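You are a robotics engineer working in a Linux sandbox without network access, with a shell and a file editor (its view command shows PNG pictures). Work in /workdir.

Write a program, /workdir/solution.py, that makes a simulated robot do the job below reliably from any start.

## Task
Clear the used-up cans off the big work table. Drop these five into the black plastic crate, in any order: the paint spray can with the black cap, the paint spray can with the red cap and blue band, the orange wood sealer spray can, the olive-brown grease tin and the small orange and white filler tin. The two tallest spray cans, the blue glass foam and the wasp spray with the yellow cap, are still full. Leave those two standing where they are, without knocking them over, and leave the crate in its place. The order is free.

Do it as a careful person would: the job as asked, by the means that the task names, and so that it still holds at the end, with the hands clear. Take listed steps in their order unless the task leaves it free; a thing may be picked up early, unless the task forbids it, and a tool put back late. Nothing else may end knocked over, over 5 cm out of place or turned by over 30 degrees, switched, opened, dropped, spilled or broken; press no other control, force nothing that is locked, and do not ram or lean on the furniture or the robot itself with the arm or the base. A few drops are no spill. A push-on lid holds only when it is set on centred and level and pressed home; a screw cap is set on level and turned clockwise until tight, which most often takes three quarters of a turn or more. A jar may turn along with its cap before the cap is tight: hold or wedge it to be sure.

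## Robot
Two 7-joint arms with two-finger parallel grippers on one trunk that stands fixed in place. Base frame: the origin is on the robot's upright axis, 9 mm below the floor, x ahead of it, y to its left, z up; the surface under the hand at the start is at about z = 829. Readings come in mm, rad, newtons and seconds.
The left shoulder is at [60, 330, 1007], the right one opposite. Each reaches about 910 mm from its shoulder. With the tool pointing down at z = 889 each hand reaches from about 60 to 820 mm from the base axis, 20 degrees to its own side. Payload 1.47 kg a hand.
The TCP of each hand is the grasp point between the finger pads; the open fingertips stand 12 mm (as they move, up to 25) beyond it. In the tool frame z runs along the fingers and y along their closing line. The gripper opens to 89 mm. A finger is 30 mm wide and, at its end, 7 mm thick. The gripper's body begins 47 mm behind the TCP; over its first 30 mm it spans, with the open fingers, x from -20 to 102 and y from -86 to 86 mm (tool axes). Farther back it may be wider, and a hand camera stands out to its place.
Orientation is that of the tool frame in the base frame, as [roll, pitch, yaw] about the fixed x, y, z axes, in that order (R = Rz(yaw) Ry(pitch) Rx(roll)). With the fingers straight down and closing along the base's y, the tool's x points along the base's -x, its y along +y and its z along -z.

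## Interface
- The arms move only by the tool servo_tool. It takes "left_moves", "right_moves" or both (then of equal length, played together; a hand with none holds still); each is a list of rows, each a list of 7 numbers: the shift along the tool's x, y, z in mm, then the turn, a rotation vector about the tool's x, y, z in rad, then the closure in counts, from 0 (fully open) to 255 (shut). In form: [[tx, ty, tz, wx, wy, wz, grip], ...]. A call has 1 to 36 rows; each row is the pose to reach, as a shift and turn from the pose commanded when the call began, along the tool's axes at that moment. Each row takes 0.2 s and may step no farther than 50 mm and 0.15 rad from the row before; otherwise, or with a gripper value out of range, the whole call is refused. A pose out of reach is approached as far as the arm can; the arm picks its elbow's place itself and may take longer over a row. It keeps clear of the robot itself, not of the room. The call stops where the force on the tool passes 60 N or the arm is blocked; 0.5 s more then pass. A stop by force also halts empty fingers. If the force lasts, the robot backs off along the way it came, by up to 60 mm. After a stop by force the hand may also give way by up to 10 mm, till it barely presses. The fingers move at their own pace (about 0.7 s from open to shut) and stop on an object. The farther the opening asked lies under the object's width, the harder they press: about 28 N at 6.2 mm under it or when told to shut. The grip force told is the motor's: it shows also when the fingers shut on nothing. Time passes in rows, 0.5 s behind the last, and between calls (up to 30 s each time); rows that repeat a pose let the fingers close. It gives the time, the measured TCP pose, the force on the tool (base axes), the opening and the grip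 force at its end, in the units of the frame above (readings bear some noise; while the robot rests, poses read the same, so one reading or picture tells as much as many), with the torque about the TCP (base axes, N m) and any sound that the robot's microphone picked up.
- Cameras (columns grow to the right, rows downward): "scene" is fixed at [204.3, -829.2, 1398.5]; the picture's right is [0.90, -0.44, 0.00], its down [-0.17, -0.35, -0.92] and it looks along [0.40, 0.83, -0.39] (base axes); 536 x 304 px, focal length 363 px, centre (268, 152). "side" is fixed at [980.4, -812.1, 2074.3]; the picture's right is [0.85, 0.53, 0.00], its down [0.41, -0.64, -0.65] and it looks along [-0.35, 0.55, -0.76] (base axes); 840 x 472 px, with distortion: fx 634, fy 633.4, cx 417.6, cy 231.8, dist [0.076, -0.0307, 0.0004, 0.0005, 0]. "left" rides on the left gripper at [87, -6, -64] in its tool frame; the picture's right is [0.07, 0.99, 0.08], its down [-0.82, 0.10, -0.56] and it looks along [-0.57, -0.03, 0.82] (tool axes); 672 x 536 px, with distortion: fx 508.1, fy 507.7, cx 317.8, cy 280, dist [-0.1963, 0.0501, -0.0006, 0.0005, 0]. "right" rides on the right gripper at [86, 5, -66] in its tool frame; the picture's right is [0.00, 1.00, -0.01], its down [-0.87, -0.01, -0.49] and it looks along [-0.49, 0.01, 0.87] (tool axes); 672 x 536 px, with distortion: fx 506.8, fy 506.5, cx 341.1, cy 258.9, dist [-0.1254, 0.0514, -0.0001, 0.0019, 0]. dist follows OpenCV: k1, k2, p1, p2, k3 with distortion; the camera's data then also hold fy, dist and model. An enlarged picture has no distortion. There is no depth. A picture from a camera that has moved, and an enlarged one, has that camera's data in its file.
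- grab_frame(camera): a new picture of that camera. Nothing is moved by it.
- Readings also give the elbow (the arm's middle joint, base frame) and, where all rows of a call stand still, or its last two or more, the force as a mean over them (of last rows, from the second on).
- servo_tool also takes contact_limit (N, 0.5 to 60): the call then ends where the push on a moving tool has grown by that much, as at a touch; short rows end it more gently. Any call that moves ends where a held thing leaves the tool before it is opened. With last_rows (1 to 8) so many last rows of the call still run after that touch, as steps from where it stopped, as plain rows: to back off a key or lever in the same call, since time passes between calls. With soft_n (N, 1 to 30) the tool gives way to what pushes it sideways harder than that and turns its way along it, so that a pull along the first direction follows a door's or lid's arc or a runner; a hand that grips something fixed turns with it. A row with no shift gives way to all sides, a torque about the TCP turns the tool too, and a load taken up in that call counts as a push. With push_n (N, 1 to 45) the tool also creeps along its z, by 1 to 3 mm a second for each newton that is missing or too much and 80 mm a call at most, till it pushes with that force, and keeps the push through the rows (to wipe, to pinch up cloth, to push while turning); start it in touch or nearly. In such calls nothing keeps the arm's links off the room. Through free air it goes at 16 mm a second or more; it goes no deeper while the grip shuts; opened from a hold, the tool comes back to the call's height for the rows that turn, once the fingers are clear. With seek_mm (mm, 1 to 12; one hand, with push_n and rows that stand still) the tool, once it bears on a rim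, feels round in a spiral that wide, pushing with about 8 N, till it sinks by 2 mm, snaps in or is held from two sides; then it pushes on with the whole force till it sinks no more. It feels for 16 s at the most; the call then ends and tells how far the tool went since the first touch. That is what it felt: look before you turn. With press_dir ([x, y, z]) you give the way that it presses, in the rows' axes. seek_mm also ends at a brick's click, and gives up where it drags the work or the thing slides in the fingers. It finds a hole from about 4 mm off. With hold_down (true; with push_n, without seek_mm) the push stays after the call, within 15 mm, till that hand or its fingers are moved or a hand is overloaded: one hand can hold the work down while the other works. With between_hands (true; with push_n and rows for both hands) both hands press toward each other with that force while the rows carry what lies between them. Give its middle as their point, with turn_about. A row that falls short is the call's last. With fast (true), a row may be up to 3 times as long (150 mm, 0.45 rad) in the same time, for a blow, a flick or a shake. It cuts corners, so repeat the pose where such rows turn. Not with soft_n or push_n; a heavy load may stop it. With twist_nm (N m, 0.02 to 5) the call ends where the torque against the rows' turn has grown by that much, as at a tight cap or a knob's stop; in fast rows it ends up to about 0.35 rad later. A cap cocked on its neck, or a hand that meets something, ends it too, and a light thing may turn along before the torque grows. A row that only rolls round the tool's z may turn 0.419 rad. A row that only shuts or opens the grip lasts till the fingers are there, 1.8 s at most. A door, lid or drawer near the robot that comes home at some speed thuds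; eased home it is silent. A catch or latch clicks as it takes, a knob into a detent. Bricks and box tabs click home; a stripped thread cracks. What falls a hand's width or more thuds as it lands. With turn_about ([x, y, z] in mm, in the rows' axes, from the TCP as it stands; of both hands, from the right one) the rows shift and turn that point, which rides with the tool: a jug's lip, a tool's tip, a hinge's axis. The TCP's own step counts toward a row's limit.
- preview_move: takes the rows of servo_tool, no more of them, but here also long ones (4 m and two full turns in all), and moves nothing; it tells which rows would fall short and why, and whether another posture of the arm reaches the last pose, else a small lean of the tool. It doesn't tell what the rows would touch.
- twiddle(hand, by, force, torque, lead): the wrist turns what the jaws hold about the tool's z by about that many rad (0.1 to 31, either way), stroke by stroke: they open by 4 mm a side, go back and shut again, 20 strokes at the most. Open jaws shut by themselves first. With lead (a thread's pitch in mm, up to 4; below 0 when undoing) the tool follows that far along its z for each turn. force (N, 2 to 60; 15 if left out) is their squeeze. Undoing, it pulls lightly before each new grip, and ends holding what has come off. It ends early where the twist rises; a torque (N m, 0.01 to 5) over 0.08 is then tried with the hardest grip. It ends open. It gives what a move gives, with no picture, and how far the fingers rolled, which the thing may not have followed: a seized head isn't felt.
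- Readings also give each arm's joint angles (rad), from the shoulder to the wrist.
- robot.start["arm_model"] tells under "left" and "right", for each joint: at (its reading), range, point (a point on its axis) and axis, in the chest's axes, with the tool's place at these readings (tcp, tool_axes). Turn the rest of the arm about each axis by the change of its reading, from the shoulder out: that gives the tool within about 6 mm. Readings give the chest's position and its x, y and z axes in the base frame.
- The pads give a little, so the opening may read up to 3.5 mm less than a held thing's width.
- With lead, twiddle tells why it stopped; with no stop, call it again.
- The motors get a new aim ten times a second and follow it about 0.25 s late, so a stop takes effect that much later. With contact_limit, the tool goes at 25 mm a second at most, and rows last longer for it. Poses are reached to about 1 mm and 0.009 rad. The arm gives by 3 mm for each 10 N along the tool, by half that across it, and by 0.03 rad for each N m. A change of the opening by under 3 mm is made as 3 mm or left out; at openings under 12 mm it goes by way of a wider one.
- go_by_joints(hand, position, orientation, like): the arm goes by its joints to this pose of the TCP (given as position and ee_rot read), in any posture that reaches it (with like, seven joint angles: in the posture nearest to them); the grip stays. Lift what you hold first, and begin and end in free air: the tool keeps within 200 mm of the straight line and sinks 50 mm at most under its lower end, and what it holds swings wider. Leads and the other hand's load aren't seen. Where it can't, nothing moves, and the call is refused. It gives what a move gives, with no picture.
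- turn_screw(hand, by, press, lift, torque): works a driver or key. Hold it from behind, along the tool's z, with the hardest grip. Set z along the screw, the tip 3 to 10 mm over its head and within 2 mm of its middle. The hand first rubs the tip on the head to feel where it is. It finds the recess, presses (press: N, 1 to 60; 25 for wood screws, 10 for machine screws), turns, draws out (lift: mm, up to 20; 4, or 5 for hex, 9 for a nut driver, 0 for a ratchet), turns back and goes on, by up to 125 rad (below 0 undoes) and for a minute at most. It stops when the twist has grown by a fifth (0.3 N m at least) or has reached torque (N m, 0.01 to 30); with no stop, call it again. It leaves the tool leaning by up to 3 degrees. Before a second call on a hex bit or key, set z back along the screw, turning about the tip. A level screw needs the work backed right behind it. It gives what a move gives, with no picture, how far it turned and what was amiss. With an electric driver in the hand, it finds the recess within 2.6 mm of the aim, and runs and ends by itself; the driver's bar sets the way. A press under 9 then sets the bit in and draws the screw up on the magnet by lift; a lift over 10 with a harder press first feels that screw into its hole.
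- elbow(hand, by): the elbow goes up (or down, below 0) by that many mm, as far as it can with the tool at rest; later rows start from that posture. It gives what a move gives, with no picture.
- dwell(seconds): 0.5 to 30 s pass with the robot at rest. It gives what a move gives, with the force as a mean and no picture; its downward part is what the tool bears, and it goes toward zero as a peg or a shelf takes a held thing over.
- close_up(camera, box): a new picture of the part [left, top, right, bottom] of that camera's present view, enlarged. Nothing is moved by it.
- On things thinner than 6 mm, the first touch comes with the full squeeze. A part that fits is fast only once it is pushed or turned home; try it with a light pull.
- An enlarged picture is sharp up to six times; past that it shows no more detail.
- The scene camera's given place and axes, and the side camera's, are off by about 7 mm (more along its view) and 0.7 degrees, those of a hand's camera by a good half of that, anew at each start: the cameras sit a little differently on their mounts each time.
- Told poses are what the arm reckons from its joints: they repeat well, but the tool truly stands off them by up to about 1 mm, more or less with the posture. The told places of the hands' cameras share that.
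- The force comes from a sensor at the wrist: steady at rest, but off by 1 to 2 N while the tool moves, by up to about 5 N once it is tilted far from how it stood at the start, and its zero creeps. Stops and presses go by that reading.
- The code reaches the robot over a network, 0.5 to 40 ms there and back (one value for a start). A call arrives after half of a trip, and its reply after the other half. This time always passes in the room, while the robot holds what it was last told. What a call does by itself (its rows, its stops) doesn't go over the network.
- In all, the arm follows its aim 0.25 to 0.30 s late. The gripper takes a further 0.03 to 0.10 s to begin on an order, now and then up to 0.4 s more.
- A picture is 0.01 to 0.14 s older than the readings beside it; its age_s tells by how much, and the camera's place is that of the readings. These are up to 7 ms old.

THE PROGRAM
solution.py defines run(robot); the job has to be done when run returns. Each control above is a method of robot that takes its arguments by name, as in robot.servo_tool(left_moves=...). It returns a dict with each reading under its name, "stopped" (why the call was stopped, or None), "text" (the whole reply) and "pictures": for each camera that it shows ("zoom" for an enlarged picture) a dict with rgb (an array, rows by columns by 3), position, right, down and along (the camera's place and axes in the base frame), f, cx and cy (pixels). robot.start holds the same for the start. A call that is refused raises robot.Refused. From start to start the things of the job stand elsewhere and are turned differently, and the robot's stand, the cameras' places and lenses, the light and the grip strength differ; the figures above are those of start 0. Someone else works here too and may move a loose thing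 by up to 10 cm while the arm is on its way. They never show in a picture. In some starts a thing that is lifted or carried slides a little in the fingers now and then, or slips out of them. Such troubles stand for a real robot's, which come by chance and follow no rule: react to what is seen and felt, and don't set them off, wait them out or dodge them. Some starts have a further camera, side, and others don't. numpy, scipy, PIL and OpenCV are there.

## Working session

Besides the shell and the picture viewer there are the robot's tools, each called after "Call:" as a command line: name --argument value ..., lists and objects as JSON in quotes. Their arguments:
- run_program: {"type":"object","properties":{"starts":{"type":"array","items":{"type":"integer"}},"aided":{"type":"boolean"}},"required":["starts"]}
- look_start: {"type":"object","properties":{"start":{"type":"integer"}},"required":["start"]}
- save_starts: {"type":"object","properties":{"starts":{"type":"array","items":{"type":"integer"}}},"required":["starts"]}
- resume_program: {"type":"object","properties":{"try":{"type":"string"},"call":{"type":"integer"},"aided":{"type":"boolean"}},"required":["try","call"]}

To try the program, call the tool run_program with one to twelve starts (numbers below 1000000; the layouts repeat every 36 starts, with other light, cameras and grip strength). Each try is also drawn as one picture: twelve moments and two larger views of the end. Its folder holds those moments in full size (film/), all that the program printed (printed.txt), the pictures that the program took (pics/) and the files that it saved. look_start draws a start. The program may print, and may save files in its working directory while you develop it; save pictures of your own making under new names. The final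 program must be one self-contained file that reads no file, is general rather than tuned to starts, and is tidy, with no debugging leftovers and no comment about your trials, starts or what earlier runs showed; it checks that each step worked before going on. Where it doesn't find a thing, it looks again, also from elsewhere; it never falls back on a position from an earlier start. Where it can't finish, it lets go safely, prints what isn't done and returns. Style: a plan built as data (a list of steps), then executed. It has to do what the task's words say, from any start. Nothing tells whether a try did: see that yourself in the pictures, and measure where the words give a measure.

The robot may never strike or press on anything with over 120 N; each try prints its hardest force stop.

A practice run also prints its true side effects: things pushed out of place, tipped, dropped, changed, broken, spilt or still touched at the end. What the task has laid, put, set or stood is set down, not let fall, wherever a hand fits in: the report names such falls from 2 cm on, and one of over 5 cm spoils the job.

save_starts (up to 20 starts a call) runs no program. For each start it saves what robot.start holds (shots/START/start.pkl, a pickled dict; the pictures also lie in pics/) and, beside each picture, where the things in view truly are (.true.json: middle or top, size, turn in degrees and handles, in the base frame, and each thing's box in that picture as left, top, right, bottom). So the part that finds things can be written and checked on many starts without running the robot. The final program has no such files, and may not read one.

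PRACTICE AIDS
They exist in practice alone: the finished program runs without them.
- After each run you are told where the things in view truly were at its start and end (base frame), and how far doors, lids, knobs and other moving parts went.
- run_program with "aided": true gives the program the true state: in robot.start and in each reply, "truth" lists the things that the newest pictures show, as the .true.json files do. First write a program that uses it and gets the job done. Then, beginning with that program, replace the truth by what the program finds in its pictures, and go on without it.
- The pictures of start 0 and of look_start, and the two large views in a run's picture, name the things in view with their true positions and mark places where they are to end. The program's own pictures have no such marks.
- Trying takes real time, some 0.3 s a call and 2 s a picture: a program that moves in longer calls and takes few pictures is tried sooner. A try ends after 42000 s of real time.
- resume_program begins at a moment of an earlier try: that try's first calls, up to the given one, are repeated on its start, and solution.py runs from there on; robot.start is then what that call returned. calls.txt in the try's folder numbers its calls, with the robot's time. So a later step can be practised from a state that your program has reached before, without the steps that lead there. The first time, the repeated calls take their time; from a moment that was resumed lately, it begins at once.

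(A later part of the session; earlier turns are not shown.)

```bash
cd /workdir && wc -l src/*.py && cat src/1_things.py src/2_arm.py
```

```text
  236 src/1_things.py
  173 src/2_arm.py
  111 src/3_a_views.py
  274 src/3_b_find.py
  226 src/4_plan.py
  127 src/5_drive.py
  252 src/6_job.py
 1399 total
"""Clear the five used-up cans off the work table into the crate.

The hand cameras measure the table, the crate and all seven cans. For each
used-up can a transfer is planned as a list of steps that keeps hand, arm and
load clear of everything else, and is then executed with a check at each step.
Lengths are in mm and angles in rad, in the base frame unless noted.
"""
import contextlib
import itertools
from collections import Counter
from dataclasses import dataclass, field, replace

import cv2
import numpy as np
from scipy.optimize import least_squares
from scipy.spatial.transform import Rotation

UP = np.array([0.0, 0.0, 1.0])
HANDS = {"left": 1.0, "right": -1.0}
deg = np.radians


def norm(v):
    return np.sqrt(np.einsum("...i,...i->...", v, v))


def unit(v):
    return v / np.maximum(norm(v), 1e-9)[..., None]


def level(angle):
    """The level unit vector with this heading."""
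    return np.stack([np.cos(angle), np.sin(angle), np.zeros_like(angle)], -1)


def heading(v):
    return np.arctan2(v[..., 1], v[..., 0])


def grid(*axes):
    """Every combination of the given values, one to a row."""
    return np.stack(np.meshgrid(*axes, indexing="ij"), -1).reshape(-1, len(axes))


def corner_distance(a, b):
    """Signed distance to the region where both a and b are negative."""
    return np.hypot(np.maximum(a, 0), np.maximum(b, 0)) + np.minimum(np.maximum(a, b), 0)


# ---------------------------------------------------------------- the things

# Brightness, red over green and green over blue of upright faces, as logarithms against
# the table's wood, and how much each of them varies. Faces that look up are brighter.
WHITE = (-0.03, -0.11, -0.24), (0.42, 0.09, 0.12)
CREAM = (0.02, -0.04, -0.17), (0.38, 0.12, 0.13)
METAL = (-0.28, -0.13, -0.24), (0.45, 0.09, 0.12)
BLACK = (-1.05, -0.06, -0.19), (0.42, 0.09, 0.14)
RED = (-0.72, 0.90, -0.28), (0.35, 0.33, 0.30)
CORAL = (-0.65, 0.58, -0.02), (0.35, 0.22, 0.28)
ORANGE = (-0.55, 0.56, 0.22), (0.40, 0.22, 0.40)
PEACH = (-0.15, 0.10, -0.03), (0.30, 0.09, 0.15)
OLIVE = (-0.60, -0.01, 0.06), (0.32, 0.07, 0.13)
NAVY = (-0.52, -0.27, -0.57), (0.38, 0.22, 0.21)
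BLUE = (-0.52, -0.75, -0.70), (0.35, 0.28, 0.22)
YELLOW = (-0.25, -0.12, 0.52), (0.35, 0.09, 0.27)
GREEN = (-0.70, -0.12, 0.12), (0.35, 0.10, 0.18)
SHADED_WOOD = (-0.75, 0.00, 0.00), (0.35, 0.08, 0.12)
TOP_LIGHT = 0.45


@dataclass(frozen=True)
class Kind:
    """Nominal shape and colours of a can; the true size is measured as a scale of it."""
    radius: float
    height: float
    cap: float
    top: tuple
    band: tuple
    label: tuple
    used_up: bool = True

    @property
    def stripes(self):
        """Rings of one colour round the can, as (from height, to height, colour)."""
        body = self.height - self.cap
        upper = (body + 1, self.height, self.top) if self.cap else (0.88 * body, 0.97 * body, self.band)
        return [(0.17 * body, 0.385 * body, self.band), (0.385 * body, 0.88 * body, self.label), upper]


KINDS = {
    "glass foam can": Kind(32.5, 271, 49, BLUE, NAVY, WHITE, used_up=False),
    "wasp spray can": Kind(32.5, 266, 49, YELLOW, GREEN, WHITE, used_up=False),
    "wood sealer can": Kind(32.5, 205, 49, CORAL, ORANGE, PEACH),
    "red paint can": Kind(32.5, 210, 49, RED, NAVY, WHITE),
    "filler tin": Kind(31, 130, 0, METAL, ORANGE, CREAM),
    "black paint can": Kind(32.5, 190, 49, BLACK, BLACK, WHITE),
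    "grease tin": Kind(28, 150, 0, METAL, BLACK, OLIVE),
}
USED_UP = [name for name, kind in KINDS.items() if kind.used_up]


@dataclass
class Can:
    name: str
    foot: np.ndarray
    axis: np.ndarray
    scale: float

    @property
    def radius(self):
        return KINDS[self.name].radius * self.scale

    @property
    def height(self):
        return KINDS[self.name].height * self.scale

    @property
    def cap(self):
        return KINDS[self.name].cap * self.scale

    @property
    def top(self):
        return self.foot + self.axis * self.height

    @property
    def middle(self):
        return self.foot + self.axis * self.height / 2

    @property
    def upright(self):
        return self.axis[2] > 0.98

    def distance(self, points):
        offset = points - self.middle
        along = offset @ self.axis
        across = np.sqrt(np.maximum(norm(offset) ** 2 - along ** 2, 0))
        return corner_distance(across - self.radius, np.abs(along) - self.height / 2)

    def ring(self, count):
        """Unit vectors all round the axis."""
        side = unit(np.cross(self.axis, np.eye(3)[np.argmin(np.abs(self.axis))]))
        return level(np.arange(count) * 2 * np.pi / count)[:, :2] @ [side, np.cross(self.axis, side)]

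    def slices(self):
        """The can as convex pieces, each given by its corners."""
        rings = np.linspace(self.foot, self.top, 7)[:, None] + (self.radius + 2) * self.ring(14)
        return list(np.concatenate([rings[:-1], rings[1:]], 1))


@dataclass
class Crate:
    foot: np.ndarray
    yaw: float
    scale: float

    name = "crate"
    SIZE = np.array([400.0, 300.0, 170.0])
    WALL, FLOOR, POST = 14.0, 11.0, 18.0

    @property
    def half(self):
        return self.SIZE[:2] * self.scale / 2

    @property
    def rim(self):
        return self.foot[2] + self.SIZE[2] * self.scale

    @property
    def floor(self):
        return self.foot[2] + self.FLOOR

    @property
    def axes(self):
        return level(np.array([self.yaw, self.yaw + np.pi / 2]))

    def beyond(self, points):
        """How far points lie outside the outline, along and across the crate."""
        return np.abs((points - self.foot) @ self.axes.T) - self.half

    def outside(self, points):
        beyond = self.beyond(points)
        return corner_distance(beyond[..., 0], beyond[..., 1])

    def distance(self, points):
        """Distance to the walls and corner posts."""
        wall = np.abs(self.outside(points) + self.WALL / 2) - self.WALL / 2
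        post = norm(self.beyond(points) + 25) - self.POST
        return corner_distance(np.minimum(wall, post), points[..., 2] - self.rim)

    def slices(self):
        """The walls as convex pieces, each given by its corners."""
        signs = np.array([(1, 1), (1, -1), (-1, -1), (-1, 1), (1, 1)])
        corners = self.foot + (signs[:, None] * [self.half, self.half - self.WALL]) @ self.axes
        step = (self.rim - self.foot[2]) / 6 * UP
        return [np.concatenate([*corners[i:i + 2], *corners[i:i + 2] + step]) + k * step
                for i in range(4) for k in range(6)]

    def holds(self, can):
        return self.outside(can.middle) < -self.WALL and can.middle[2] < self.rim


@dataclass
class World:
    table: float = None
    crate: Crate = None
    cans: dict = field(default_factory=dict)
    scales: dict = field(default_factory=dict)

    def enter(self, thing):
        self.scales[thing.name] = thing.scale
        if thing.name == Crate.name:
            self.crate = thing
        else:
            self.cans[thing.name] = thing

    def forget(self, name):
        if name == Crate.name:
            self.crate = None
        else:
            self.cans.pop(name, None)

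    def missing(self):
        return [Crate.name] * (self.crate is None) + [name for name in KINDS if name not in self.cans]

    def things(self, without=None):
        """All that has been found, but for the thing named."""
        return [thing for thing in (self.crate, *self.cans.values()) if thing and thing.name != without]

    def distance(self, points, without=None):
        return np.min([thing.distance(points) for thing in self.things(without)], axis=0)

    def left_over(self):
        return [name for name in USED_UP
                if name not in self.cans or not self.crate.holds(self.cans[name])]


# ------------------------------------------------------------------ the arms

def tool_axes(azimuth, tilt):
    """Tool axes leaning from straight down toward a heading, the camera on top."""
    azimuth, tilt = np.broadcast_arrays(np.asarray(azimuth, float), np.asarray(tilt, float))
    return axes_about(UP, level(azimuth), tilt)


def axes_about(axis, toward, tilt):
    """Tool axes leaning from against `axis` toward a direction square to it.

    With a tilt below zero the hand leans likewise, but is turned half round.
    """
    c, s = np.cos(tilt)[..., None], np.sin(tilt)[..., None]
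    toward = np.where(s < 0, -toward, toward)
    x, z = c * toward + s * axis, s * toward - c * axis
    return np.stack([x, np.cross(z, x), z], -1)


def down_across(axis, roll):
    """The direction square to a lying axis that is rolled so far from straight down."""
    side = unit(np.cross(axis, UP))
    return np.cos(roll)[..., None] * np.cross(axis, side) + np.sin(roll)[..., None] * side


def beads(start, end, radius, count):
    """A row of spheres, each as (x, y, z, radius)."""
    return [(*point, radius) for point in np.linspace(start, end, count)]


def hand_spheres():
    """The hand as spheres in the tool frame, with the fingers open and on a can."""
    half = []
    for x in (-10, 10):
        half += beads((x, 50.5, 7), (x, 50.5, -28), 7, 4) + beads((x, 38, 15), (x, 44, 12), 7, 2)
    half += beads((0, 62, -42), (0, 77, -67), 10, 3) + beads((0, 70, -55), (0, 62, -76), 10, 2)
    for z, back, front in ((-56, -12, 17), (-80, -19, 21), (-105, -25, 25), (-135, -29, 29)):
        half += beads((back, 14, z), (back, 43, z), 11, 2) + beads((front, 14, z), (front, 43, z), 11, 2)
        half += [(0, 43, z, 11)]
    half += beads((-50, 13, -87), (-50, 13, -109), 10, 2) + [(0, 45, -168, 16)]
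    camera = beads((50, 0, -110), (72, 0, -95), 12, 2) + [(97, 0, -78, 26)]
    return np.array(half + [(x, -y, z, r) for x, y, z, r in half] + camera)


HAND_SPHERES = hand_spheres()
COARSE_HAND = np.array([(0, 0, -125, 62), (0, 35, -55, 55), (0, -35, -55, 55), (85, 0, -85, 40),
                        (0, 45, -5, 30), (0, -45, -5, 30)], float)
# Spheres carried by each joint of the right arm, from the shoulder, with all joints at zero.
# The left arm is its mirror image.
LINK_SPHERES = {
    1: beads((0, 50, 20), (0, 40, 130), 52, 2) + beads((0, 0, 150), (0, 0, 200), 56, 2),
    2: beads((20, 0, 250), (52, 0, 293), 56, 2),
    3: beads((52, -50, 293), (-15, -45, 365), 54, 3) + beads((-25, 0, 365), (-25, 0, 490), 52, 4),
    4: [(-25, -15, 525, 48)] + beads((-25, -58, 565), (-25, -62, 640), 48, 3),
    5: beads((-25, -30, 635), (-25, 12, 635), 52, 2) + [(-63, 5, 632, 50)]
    + beads((-101, 0, 622), (-101, 0, 680), 51, 3) + [(-101, 0, 715, 44)],
}
WRIST_BEHIND, WRIST_OFFSET, WRIST_REACH = 247.0, 76.0, 632.0


class Arm:
    """Kinematics and shape of one arm, for many postures at once."""

    def __init__(self, start, hand):
        model = start["arm_model"][hand]
        chest, origin = np.array(start["chest axes"]).T, np.array(start["chest position"])
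        self.hand = hand
        self.at, self.range = np.array(model["at"]), np.array(model["range"])
        self.points = np.array(model["point"]) @ chest.T + origin
        self.axes = unit(np.array(model["axis"]) @ chest.T)
        self.skew = np.cross(np.eye(3), self.axes[:, None])
        self.tcp = chest @ model["tcp"] + origin
        self.tool = Rotation.from_matrix(chest @ np.array(model["tool_axes"]).T).as_matrix()
        self.shoulder = self.points[0]
        turns, shifts = self.frames(np.zeros(7))
        mirror = [1, -HANDS[hand], 1]
        self.links = {j: (np.array(s)[:, :3] * mirror + self.shoulder - shifts[j]) @ turns[j]
                      for j, s in LINK_SPHERES.items()}
        self.radii = np.concatenate([np.array(s)[:, 3] for s in LINK_SPHERES.values()])

    def frames(self, joints):
        turn, shift, turns, shifts = np.eye(3), np.zeros(3), [], []
        for j, (point, skew) in enumerate(zip(self.points, self.skew)):
            angle = (joints[..., j] - self.at[j])[..., None, None]
            pivot = turn @ point + shift
            turn = turn @ (np.eye(3) + np.sin(angle) * skew + (1 - np.cos(angle)) * (skew @ skew))
            shift = pivot - turn @ point
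            turns.append(turn)
            shifts.append(shift)
        return turns, shifts

    def sphere_centres(self, joints):
        turns, shifts = self.frames(joints)
        return np.concatenate([centres @ np.swapaxes(turns[j], -1, -2) + shifts[j][..., None, :]
                               for j, centres in self.links.items()], -2)

    def wrist(self, positions, axes):
        """About where the wrist joint is at these tool poses, seen from the shoulder."""
        along = axes[..., 2]
        flange = positions - WRIST_BEHIND * along - self.shoulder
        return flange + WRIST_OFFSET * unit(np.cross(along, np.cross(along, flange + 400 * UP)))

    def within_reach(self, path):
        """The path, lowered wherever the arm would be stretched too far."""
        wrist = self.wrist(path.positions, path.axes)
        room = np.sqrt(np.maximum(WRIST_REACH ** 2 - norm(wrist[..., :2]) ** 2, 0))
        return Path(path.positions - np.maximum(wrist[..., 2] - room, 0)[..., None] * UP, path.axes)

    def tool_pose(self, joints):
        turns, shifts = self.frames(joints)
        return turns[6] @ self.tcp + shifts[6], turns[6] @ self.tool

    def step_toward(self, joints, position, axes):
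        """One least-motion step toward the poses, and the error before it."""
        turns, shifts = self.frames(joints)
        tcp, tool = turns[6] @ self.tcp + shifts[6], turns[6] @ self.tool
        twist = 0.5 * np.cross(tool, axes, axis=-2).sum(-1)
        error = np.concatenate([(position - tcp) / 300, twist], -1)
        spins = np.stack([turn @ axis for turn, axis in zip(turns, self.axes)], -2)
        pivots = np.stack([t @ p + s for t, p, s in zip(turns, self.points, shifts)], -2)
        columns = np.concatenate([np.cross(spins, tcp[..., None, :] - pivots) / 300, spins], -1)
        gram = np.swapaxes(columns, -1, -2) @ columns + 5e-4 * np.eye(6)
        step = (columns @ np.linalg.solve(gram, error[..., None]))[..., 0]
        return joints + np.clip(step, -0.3, 0.3), norm(error)

    def follow(self, joints, path):
        """Postures along a batch of paths, and which paths the arm can follow."""
        joints = np.broadcast_to(joints, (len(path.positions), 7))
        postures, able = [], np.ones(len(joints), bool)
        for k in range(path.positions.shape[1]):
            before = joints
            for _ in range(3):
                joints, error = self.step_toward(joints, path.positions[:, k], path.axes[:, k])
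            slack = np.minimum(joints - self.range[:, 0], self.range[:, 1] - joints).min(-1)
            able &= (error < 0.005) & (slack > 0.12) & (np.abs(joints - before).max(-1) < 0.45)
            postures.append(joints)
        return np.stack(postures, 1), able


@dataclass
class Path:
    """Tool poses in a row; leading dimensions hold a batch of such paths."""
    positions: np.ndarray
    axes: np.ndarray

    @staticmethod
    def between(start, end, count):
        """Straight paths between poses, each given as (positions, axes)."""
        (p0, r0), (p1, r1) = start, end
        p0, p1 = np.broadcast_arrays(p0, p1)
        r0 = np.broadcast_to(r0, p0.shape + (3,))
        share = np.linspace(0, 1, count + 1)[1:, None]
        turn = Rotation.from_matrix((np.swapaxes(r0, -1, -2) @ r1).reshape(-1, 3, 3)).as_rotvec()
        turns = Rotation.from_rotvec((turn[:, None] * share).reshape(-1, 3)).as_matrix()
        return Path(p0[..., None, :] + share * (p1 - p0)[..., None, :],
                    r0[..., None, :, :] @ turns.reshape(p0.shape[:-1] + (count, 3, 3)))

    def __add__(self, other):
        return Path(np.concatenate([self.positions, other.positions], -2),
                    np.concatenate([self.axes, other.axes], -3))

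    def __getitem__(self, index):
        return Path(self.positions[index], self.axes[index])

    @property
    def end(self):
        return self.positions[..., -1, :], self.axes[..., -1, :, :]

    def carry(self, points):
        """Where points of the tool frame are at each pose."""
        return points @ np.swapaxes(self.axes, -1, -2) + self.positions[..., None, :]
```

```bash
cd /workdir && cat src/3_a_views.py src/3_b_find.py
```

```text
# ------------------------------------------------------------------- pictures

class View:
    """A hand camera's picture without distortion, and where it was taken from.

    Colours are logarithms relative to the table's wood, which takes out the
    exposure and the colour cast. `mount` is the camera's error on its bracket
    (shift and turn), shared by all views of that camera.
    """

    SIZE, FOCAL = np.array([760, 608]), 510.0

    def __init__(self, picture, mount, robot_spheres):
        self.mount = mount
        self.told_position = np.array(picture["position"], float)
        self.told_axes = np.array([picture[name] for name in ("right", "down", "along")], float).T
        lens = np.array([[picture["f"], 0, picture["cx"] - 0.5],
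                         [0, picture.get("fy", picture["f"]), picture["cy"] - 0.5], [0, 0, 1]])
        ideal = np.array([[self.FOCAL, 0, self.SIZE[0] / 2], [0, self.FOCAL, self.SIZE[1] / 2], [0, 0, 1]])
        maps = cv2.initUndistortRectifyMap(lens, np.array(picture.get("dist", np.zeros(5)), float), None,
                                           ideal, self.SIZE.tolist(), cv2.CV_32FC1)
        raw = np.asarray(picture["rgb"], np.float32)
        rgb = cv2.remap(raw, *maps, cv2.INTER_LINEAR, borderMode=cv2.BORDER_REPLICATE)
        self.place()
        self.clear = self.without_robot(cv2.remap(np.ones(raw.shape[:2], np.uint8), *maps, cv2.INTER_NEAREST),
                                        robot_spheres)
        red, green, blue = cv2.split(np.log(cv2.GaussianBlur(rgb, (0, 0), 0.8) + 12))
        colours = cv2.merge([(red + green + blue) / 3, red - green, green - blue])
        wood = self.clear & (green > 4.2) & (np.abs(colours[..., 1:] - (0.2, 0.4)) < 0.25).all(-1)
        self.colours = colours - np.median(colours[wood if wood.sum() > 2000 else self.clear], axis=0)

    def place(self):
        self.position = self.told_position + self.told_axes @ self.mount[:3]
        self.axes = self.told_axes @ cv2.Rodrigues(self.mount[3:])[0]

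    def without_robot(self, frame, spheres):
        local = (spheres[:, :3] - self.position) @ self.axes
        for pixel, point, radius in zip(self.project(spheres[:, :3]), local, spheres[:, 3]):
            if point[2] > max(radius, 0.5 * norm(point)):
                cv2.circle(frame, pixel.astype(int).tolist(), int(self.FOCAL * radius / point[2]), 0, -1)
        return cv2.erode(frame, np.ones((7, 7), np.uint8), borderValue=0) > 0

    def project(self, points):
        local = (points - self.position) @ self.axes
        return local[..., :2] * (self.FOCAL / np.maximum(local[..., 2:], 1e-3)) + self.SIZE / 2

    def on_level(self, pixels, height):
        """Where the rays through pixels meet a level plane."""
        rays = np.c_[(pixels - self.SIZE / 2) / self.FOCAL, np.ones(len(pixels))] @ self.axes.T
        return self.position + rays * (height - self.position[2]) / np.minimum(rays[:, 2:], -1e-3)

    def frames(self, points, margin):
        """Which points lie in the picture, or less than the margin (mm) outside it."""
        local = (points - self.position) @ self.axes
        return (np.abs(local[:, :2]) < local[:, 2:] * self.SIZE / 2 / self.FOCAL + margin).all(-1)

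    def at(self, image, points):
        index = np.clip(self.project(points) + 0.5, 0, self.SIZE - 1).astype(int)
        return image[index[..., 1], index[..., 0]]

    def cover(self, things):
        """For each pixel, the height below which its ray is hidden."""
        cover = np.zeros(self.clear.shape, np.float32)
        for piece in sorted((p for thing in things for p in thing.slices()), key=lambda p: p[:, 2].max()):
            if ((piece - self.position) @ self.axes[:, 2]).min() > 10:
                outline = cv2.convexHull(self.project(piece).round().astype(np.int32))
                cv2.fillConvexPoly(cover, outline, float(piece[:, 2].max()))
        return np.where(self.clear, cover, np.inf)

    def wood_marks(self):
        """Pixels and descriptors of knots and grain on the table."""
        wood = self.clear & (np.abs(cv2.blur(self.colours, (15, 15))) < (0.55, 0.1, 0.14)).all(-1)
        grey = np.clip(128 + 400 * (self.colours - cv2.blur(self.colours, (41, 41)))[..., 0], 0, 255)
        marks, descriptors = cv2.SIFT_create(contrastThreshold=0.02).detectAndCompute(
            grey.astype(np.uint8), cv2.erode(wood.astype(np.uint8), np.ones((11, 11), np.uint8)))
        return np.array([mark.pt for mark in marks]).reshape(-1, 2), descriptors


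MOUNT_SPREAD = np.r_[[4.0] * 3, [deg(0.4)] * 3]


def measure_table(views, mounts):
    """The table's height from marks seen in several views, or None; also corrects the mounts."""
    marks = [(view, *view.wood_marks()) for view in views]
    pairs = []
    for (a, pixels_a, ones), (b, pixels_b, others) in itertools.combinations(marks, 2):
        if min(len(pixels_a), len(pixels_b)) > 10 and norm(a.position - b.position) > 60:
            index = [(m.queryIdx, m.trainIdx) for m, n in cv2.BFMatcher().knnMatch(ones, others, k=2)
                     if m.distance < 0.8 * n.distance]
            i, j = np.array(index, int).reshape(-1, 2).T
            pairs.append((a, pixels_a[i], b, pixels_b[j]))
    if not pairs:
        return None

    def gaps(height):
        return np.concatenate([a.on_level(p, height) - b.on_level(q, height) for a, p, b, q in pairs])[:, :2]

    def misfit(values, agree):
        for mount, error in zip(mounts, values[1:].reshape(-1, 6)):
            mount[:] = error * MOUNT_SPREAD
        for view in views:
            view.place()
        return np.r_[gaps(values[0])[agree].ravel(), values[1:]]

    values = np.zeros(1 + 6 * len(mounts))
    values[0] = max(np.arange(700, 950, 5.0), key=lambda height: (norm(gaps(height)) < 12).sum())
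    for tolerance in (25, 6, 3):
        agree = norm(gaps(values[0])) < tolerance
        values = least_squares(misfit, values, args=(agree,), loss="soft_l1", f_scale=tolerance / 3).x
        misfit(values, agree)
    return values[0] if agree.sum() > 60 else None
# ------------------------------------------------- finding things in pictures

class Probes:
    """Points on a thing's surface that should show given colours, for a batch of poses.

    Each part is (points, surface normals, weights, colour, tangents). Where there are
    tangents, the points lie on an edge that has the colour on its left.
    """

    def __init__(self, parts):
        points, normals, weights, colours, tangents = zip(*parts)

        def joined(arrays):
            return np.concatenate([np.broadcast_to(a, p.shape) for a, p in zip(arrays, points)], 1)

        self.points, self.tangents, self.weights = joined(points), joined(tangents), np.hstack(weights)
        means, self.spreads = np.repeat(colours, [p.shape[1] for p in points], 0).swapaxes(0, 1)
        self.means = means + joined(normals)[..., 2:] * (TOP_LIGHT, 0, 0)

    def likeness(self, colours):
        return 1 / (1 + (norm((colours - self.means) / self.spreads) / 1.8) ** 4)

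    def fits(self, view, slack):
        """How well each probe fits; with a slack (mm), as an edge that may be so far off."""
        if not slack:
            return self.likeness(view.at(view.colours, self.points))
        rays = view.position - self.points
        inward = unit(np.cross(rays, self.tangents)) * np.maximum(slack, 1.8 * norm(rays) / view.FOCAL)[..., None]
        inner, outer = view.at(view.colours, self.points + inward), view.at(view.colours, self.points - inward)
        contrast = norm((inner - outer) / (0.2, 0.12, 0.12)) ** 2
        return self.likeness(inner) * (1 - 0.8 / (1 + contrast))


def facing(normals, points, eye):
    """How squarely the eye sees a surface, from 0 to 1."""
    return np.clip(2.5 * (normals * unit(eye - points)).sum(-1) - 0.5, 0, 1)


class CanModel:
    """Poses of a can: x and y of its middle, the height it rests at, tilt, heading, scale."""

    STANDING_STEPS = np.array([1, 1, 0, 0, 0, 0.004])
    FALLEN_STEPS = np.array([1, 1, 0.5, 0.008, 0.015, 0])

    def __init__(self, name):
        self.name, self.kind = name, KINDS[name]
        self.extent = self.kind.height / 2

    def frame(self, poses):
        tilt, scale = poses[..., 3:4], poses[..., 5:]
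        axis = np.sin(tilt) * level(poses[..., 4]) + np.cos(tilt) * UP
        rise = self.extent * np.abs(np.cos(tilt)) + self.kind.radius * np.abs(np.sin(tilt))
        return poses[..., :3] + scale * (rise * UP - self.extent * axis), axis, scale

    def thing(self, pose):
        foot, axis, _ = self.frame(pose)
        return Can(self.name, foot, axis, pose[5])

    @staticmethod
    def pose(can):
        tilt = np.arccos(np.clip(can.axis[2], -1, 1))
        rest = min(can.foot[2], can.top[2]) - can.radius * np.sin(tilt)
        return np.r_[can.middle[:2], rest, tilt, heading(can.axis), can.scale]

    def clear_of(self, poses, things):
        """Which poses don't put the can deep inside other things."""
        foot, axis, scale = self.frame(poses[:, None])
        core = foot + scale * axis * np.linspace(30, self.kind.height - 30, 4)[:, None]
        return np.min([thing.distance(core) for thing in things], axis=(0, 2)) > 15

    def probes(self, poses, eye, edges):
        foot, axis, scale = self.frame(poses[:, None])
        side = unit(np.cross(axis, eye - foot))
        front = np.cross(side, axis)

        def around(heights, angles, radius=self.kind.radius):
            spokes = np.cos(angles)[..., None] * front + np.sin(angles)[..., None] * side
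            return foot + scale * (np.array(heights)[..., None] * axis + radius * spokes), spokes

        if not edges:
            lid, _ = around(self.kind.height, [0], radius=0)
            parts = [(lid, axis, facing(axis, lid, eye), self.kind.top, 0)]
            for low, high, colour in self.kind.stripes:
                points, spokes = around((low + high) / 2, [0])
                parts.append((points, spokes, facing(spokes, points, eye), colour, 0))
            return Probes(parts)
        lid, spokes = around(self.kind.height, deg(np.arange(0, 360, 24)))
        parts = [(lid, axis, facing(axis, lid, eye), self.kind.top, np.cross(axis, spokes))]
        outline = np.arccos(np.minimum(scale[..., 0] * self.kind.radius / norm(np.cross(axis, eye - foot)), 1))
        signs = np.repeat([1, -1], 3)
        for low, high, colour in self.kind.stripes:
            points, spokes = around(np.repeat([low, high], 3), deg([-45, 0, 45] * 2))
            weights = facing(spokes, points, eye)
            parts.append((points, spokes, weights, colour, np.cross(axis, spokes) * signs[:, None]))
            if min(low, high - low) > 40:
                points, spokes = around(low + (high - low) * np.array([0.25, 0.45, 0.65] * 2), outline * signs)
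                parts.append((points, spokes + 0.3 * front, weights[:, [1, 1, 4] * 2], colour, axis * signs[:, None]))
        return Probes(parts)


class CrateModel:
    """Poses of the crate: x, y and z of its foot, yaw, scale. It is known by its rim and floor holes."""

    STEPS = np.array([1, 1, 0, 0.006, 0.005])
    PITCH, HOLE = np.array([42.3, 47.6]), 13.0
    name, extent = Crate.name, 150.0

    @staticmethod
    def thing(pose):
        return Crate(pose[:3], pose[3], pose[4])

    @staticmethod
    def pose(crate):
        return np.r_[crate.foot, crate.yaw, crate.scale]

    @staticmethod
    def clear_of(poses, _):
        return np.ones(len(poses), bool)

    def probes(self, poses, eye, edges):
        foot, axes, scale = poses[:, None, :3], level(poses[:, 3:4] + [0, np.pi / 2]), poses[:, None, 4:]
        offset = (eye - foot) / scale

        def on_floor(local, colour, tangents=0):
            at_rim = local + (offset @ axes.swapaxes(1, 2) - local) * Crate.SIZE[2] / offset[..., 2:]
            seen = (np.abs(at_rim) < Crate.SIZE[:2] / 2 - Crate.WALL).all(-1)
            return foot + scale * (local @ axes + (Crate.FLOOR - 3) * UP), UP, 1.0 * seen, colour, tangents

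        if not edges:
            return Probes([on_floor(grid([-1.5, -0.5, 0.5, 1.5], [-1, 1]) * self.PITCH, SHADED_WOOD),
                           on_floor(grid([-1, 0, 1], [-0.5, 0.5]) * self.PITCH, BLACK)])
        holes, parts = grid(np.arange(8) - 3.5, np.arange(5) - 2) * self.PITCH, []
        for outward in np.array([(1, 0), (0, 1), (-1, 0), (0, -1)]):
            along = np.array([[-outward[1], outward[0]]])
            wall = (outward + np.linspace(-0.8, 0.8, 15)[:, None] * along) * (Crate.SIZE[:2] / 2 - 1)
            rim = foot + scale * (wall @ axes + (Crate.SIZE[2] - 2) * UP)
            parts += [on_floor(holes + self.HOLE * outward, SHADED_WOOD, along @ axes),
                      (rim, UP / 2, np.ones(rim.shape[:2]), BLACK, along @ axes)]
        return Probes(parts)


def merit(fit, in_sight):
    """How far a pose can be believed."""
    return (fit - 0.2) * in_sight / (in_sight + 0.25)


class Search:
    """Scores the poses of one thing against pictures in which other things may hide it."""

    def __init__(self, name, views, world):
        self.model = CrateModel() if name == Crate.name else CanModel(name)
        self.others = world.things(without=name)
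        self.views = [(view, view.cover(self.others)) for view in views]

    def tally(self, poses, slack):
        """For each pose, how well the probes fit and what share of them is in sight.

        Each probe is averaged over the pictures that show it. The mean over the probes is
        geometric, so that one part that fits can't make up for another that doesn't.
        """
        count = self.model.probes(poses[:1], self.views[0][0].position, slack > 0).weights.size
        fitting, in_sight = np.zeros((2, len(poses), count), np.float32)
        for view, cover in self.views:
            near = np.flatnonzero(view.frames(poses[:, :3] + 60 * UP, self.model.extent))
            for first in range(0, len(near), 2000):
                batch = near[first:first + 2000]
                probes = self.model.probes(poses[batch], view.position, slack > 0)
                weights = probes.weights * (probes.points[..., 2] > view.at(cover, probes.points))
                fitting[batch] += weights * probes.fits(view, slack)
                in_sight[batch] += weights
        trust = in_sight / (in_sight + 0.5)
        logs = np.log(0.06 + 0.94 * fitting / (in_sight + 1e-6))
        return np.exp((trust * logs).sum(-1) / (trust.sum(-1) + 1e-6)), trust.mean(-1)

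    def judge(self, thing, slack=2.5):
        fit, in_sight = self.tally(self.model.pose(thing)[None], slack)
        return fit[0], in_sight[0]

    def ranked(self, poses, slack):
        return poses[np.argsort(-merit(*self.tally(poses, slack)))]

    def climb(self, poses, steps, slacks):
        """Each pose moved to where it fits best, in steps that shrink with the slack."""
        random = np.random.default_rng(0)
        for slack in slacks:
            trials = poses[:, None] + np.r_[[0 * steps], random.normal(size=(39, len(steps))) * steps * slack / 2]
            merits = merit(*self.tally(trials.reshape(-1, len(steps)), slack)).reshape(len(poses), -1)
            poses = np.take_along_axis(trials, np.argsort(-merits)[:, :3, None], 1).mean(1)
        return poses

    def refine(self, pose, steps):
        return self.model.thing(self.climb(pose[None], steps, (4, 3, 2, 2, 1.5, 1.5, 1, 1))[0])

    def best(self, poses, steps):
        """The thing at the pose that fits best out of many rough ones, and its merit."""
        poses = self.ranked(poses, 0)[:6000]
        poses = poses[np.argsort(~self.model.clear_of(poses, self.others), kind="stable")]
        poses, seeds = self.ranked(poses[:2000], 7), []
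        while len(poses) and len(seeds) < 8:
            seeds.append(poses[0])
            poses = poses[(np.abs(poses - poses[0]) > 25 * steps).any(-1)]
        seeds = self.climb(np.array(seeds), steps, (7, 7, 7, 5, 5, 4, 3))
        merits = merit(*self.tally(seeds, 2.5)) - ~self.model.clear_of(seeds, self.others)
        thing = self.refine(seeds[np.argmax(merits)], steps)
        return thing, merit(*self.judge(thing)) if merits.max() > 0 else 0.0


LIKELY, CERTAIN = 0.26, 0.36


def seek_crate(views, world):
    scale = world.scales.get(Crate.name, 0.98)
    poses = grid(np.arange(500, 1100, 12), np.arange(-500, 500, 12), [world.table],
                 deg(np.arange(0, 180, 7.5)), [scale])
    return Search(Crate.name, views, world).best(poses, CrateModel.STEPS)


def seek_can(name, views, world):
    """The can wherever it stands, lies or leans, on the table or in the crate."""
    def everywhere(spacing, tilts, headings, scales):
        poses = grid(np.arange(100, 1100, spacing), np.arange(-900, 900, spacing), [world.table],
                     deg(tilts), deg(headings), scales)
        inside = world.crate.outside(poses[:, :3]) < 0
        poses[inside, 2] = world.crate.floor
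        return poses, inside

    search = Search(name, views, world)
    scales = [world.scales[name]] if name in world.scales else [0.94, 1.04]
    standing = search.best(everywhere(10, [0], [0], scales)[0], CanModel.STANDING_STEPS)
    if standing[1] > CERTAIN:
        return standing
    flat, inside = everywhere(14, [90], np.arange(0, 360, 15), scales)
    propped = [flat[inside] + (0, 0, lift, deg(slope), 0, 0)
               for lift, slope in ((0, -60), (0, -40), (0, -20), (0, 20), (0, 40), (30, 0), (58, 0))]
    fallen = search.best(np.concatenate([flat, *propped]), CanModel.FALLEN_STEPS)
    return max(standing, fallen, key=lambda found: found[1])


def find_missing(views, world):
    """Enter every missing thing that the pictures show, the plainest first."""
    if world.crate is None:
        crate, belief = seek_crate(views, world)
        if belief < LIKELY / 2:
            return
        world.enter(crate)
    found = sorted((seek_can(name, views, world) for name in world.missing()), key=lambda found: -found[1])
    for rank, (can, belief) in enumerate(found):
        if rank and (belief < CERTAIN or world.distance(can.middle) < 15):
            can, belief = seek_can(can.name, views, world)
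        if belief > LIKELY:
            world.enter(can)


def crate_moved(views, world):
    """Whether the crate fits clearly better elsewhere; what lies in it spoils the plain fit."""
    search = Search(Crate.name, views, world)
    fit, in_sight = search.judge(world.crate)
    if fit > 0.5 or in_sight < 0.1:
        return False
    crate, belief = seek_crate(views, world)
    shift = norm(crate.foot - world.crate.foot) + 200 * abs(np.sin(crate.yaw - world.crate.yaw))
    return 8 < shift < 300 and belief > merit(fit, in_sight) + 0.04


def displaced(views, world):
    """The names of the things whose places are in sight but don't show them."""
    names = []
    for can in world.cans.values():
        fit, in_sight = Search(can.name, views, world).judge(can, slack=4)
        if fit < np.interp(in_sight, [0.08, 0.4], [0, 0.46]):
            names.append(can.name)
    if crate_moved(views, world):
        names += [Crate.name] + [name for name in USED_UP if name not in names + world.left_over()]
    return names
```

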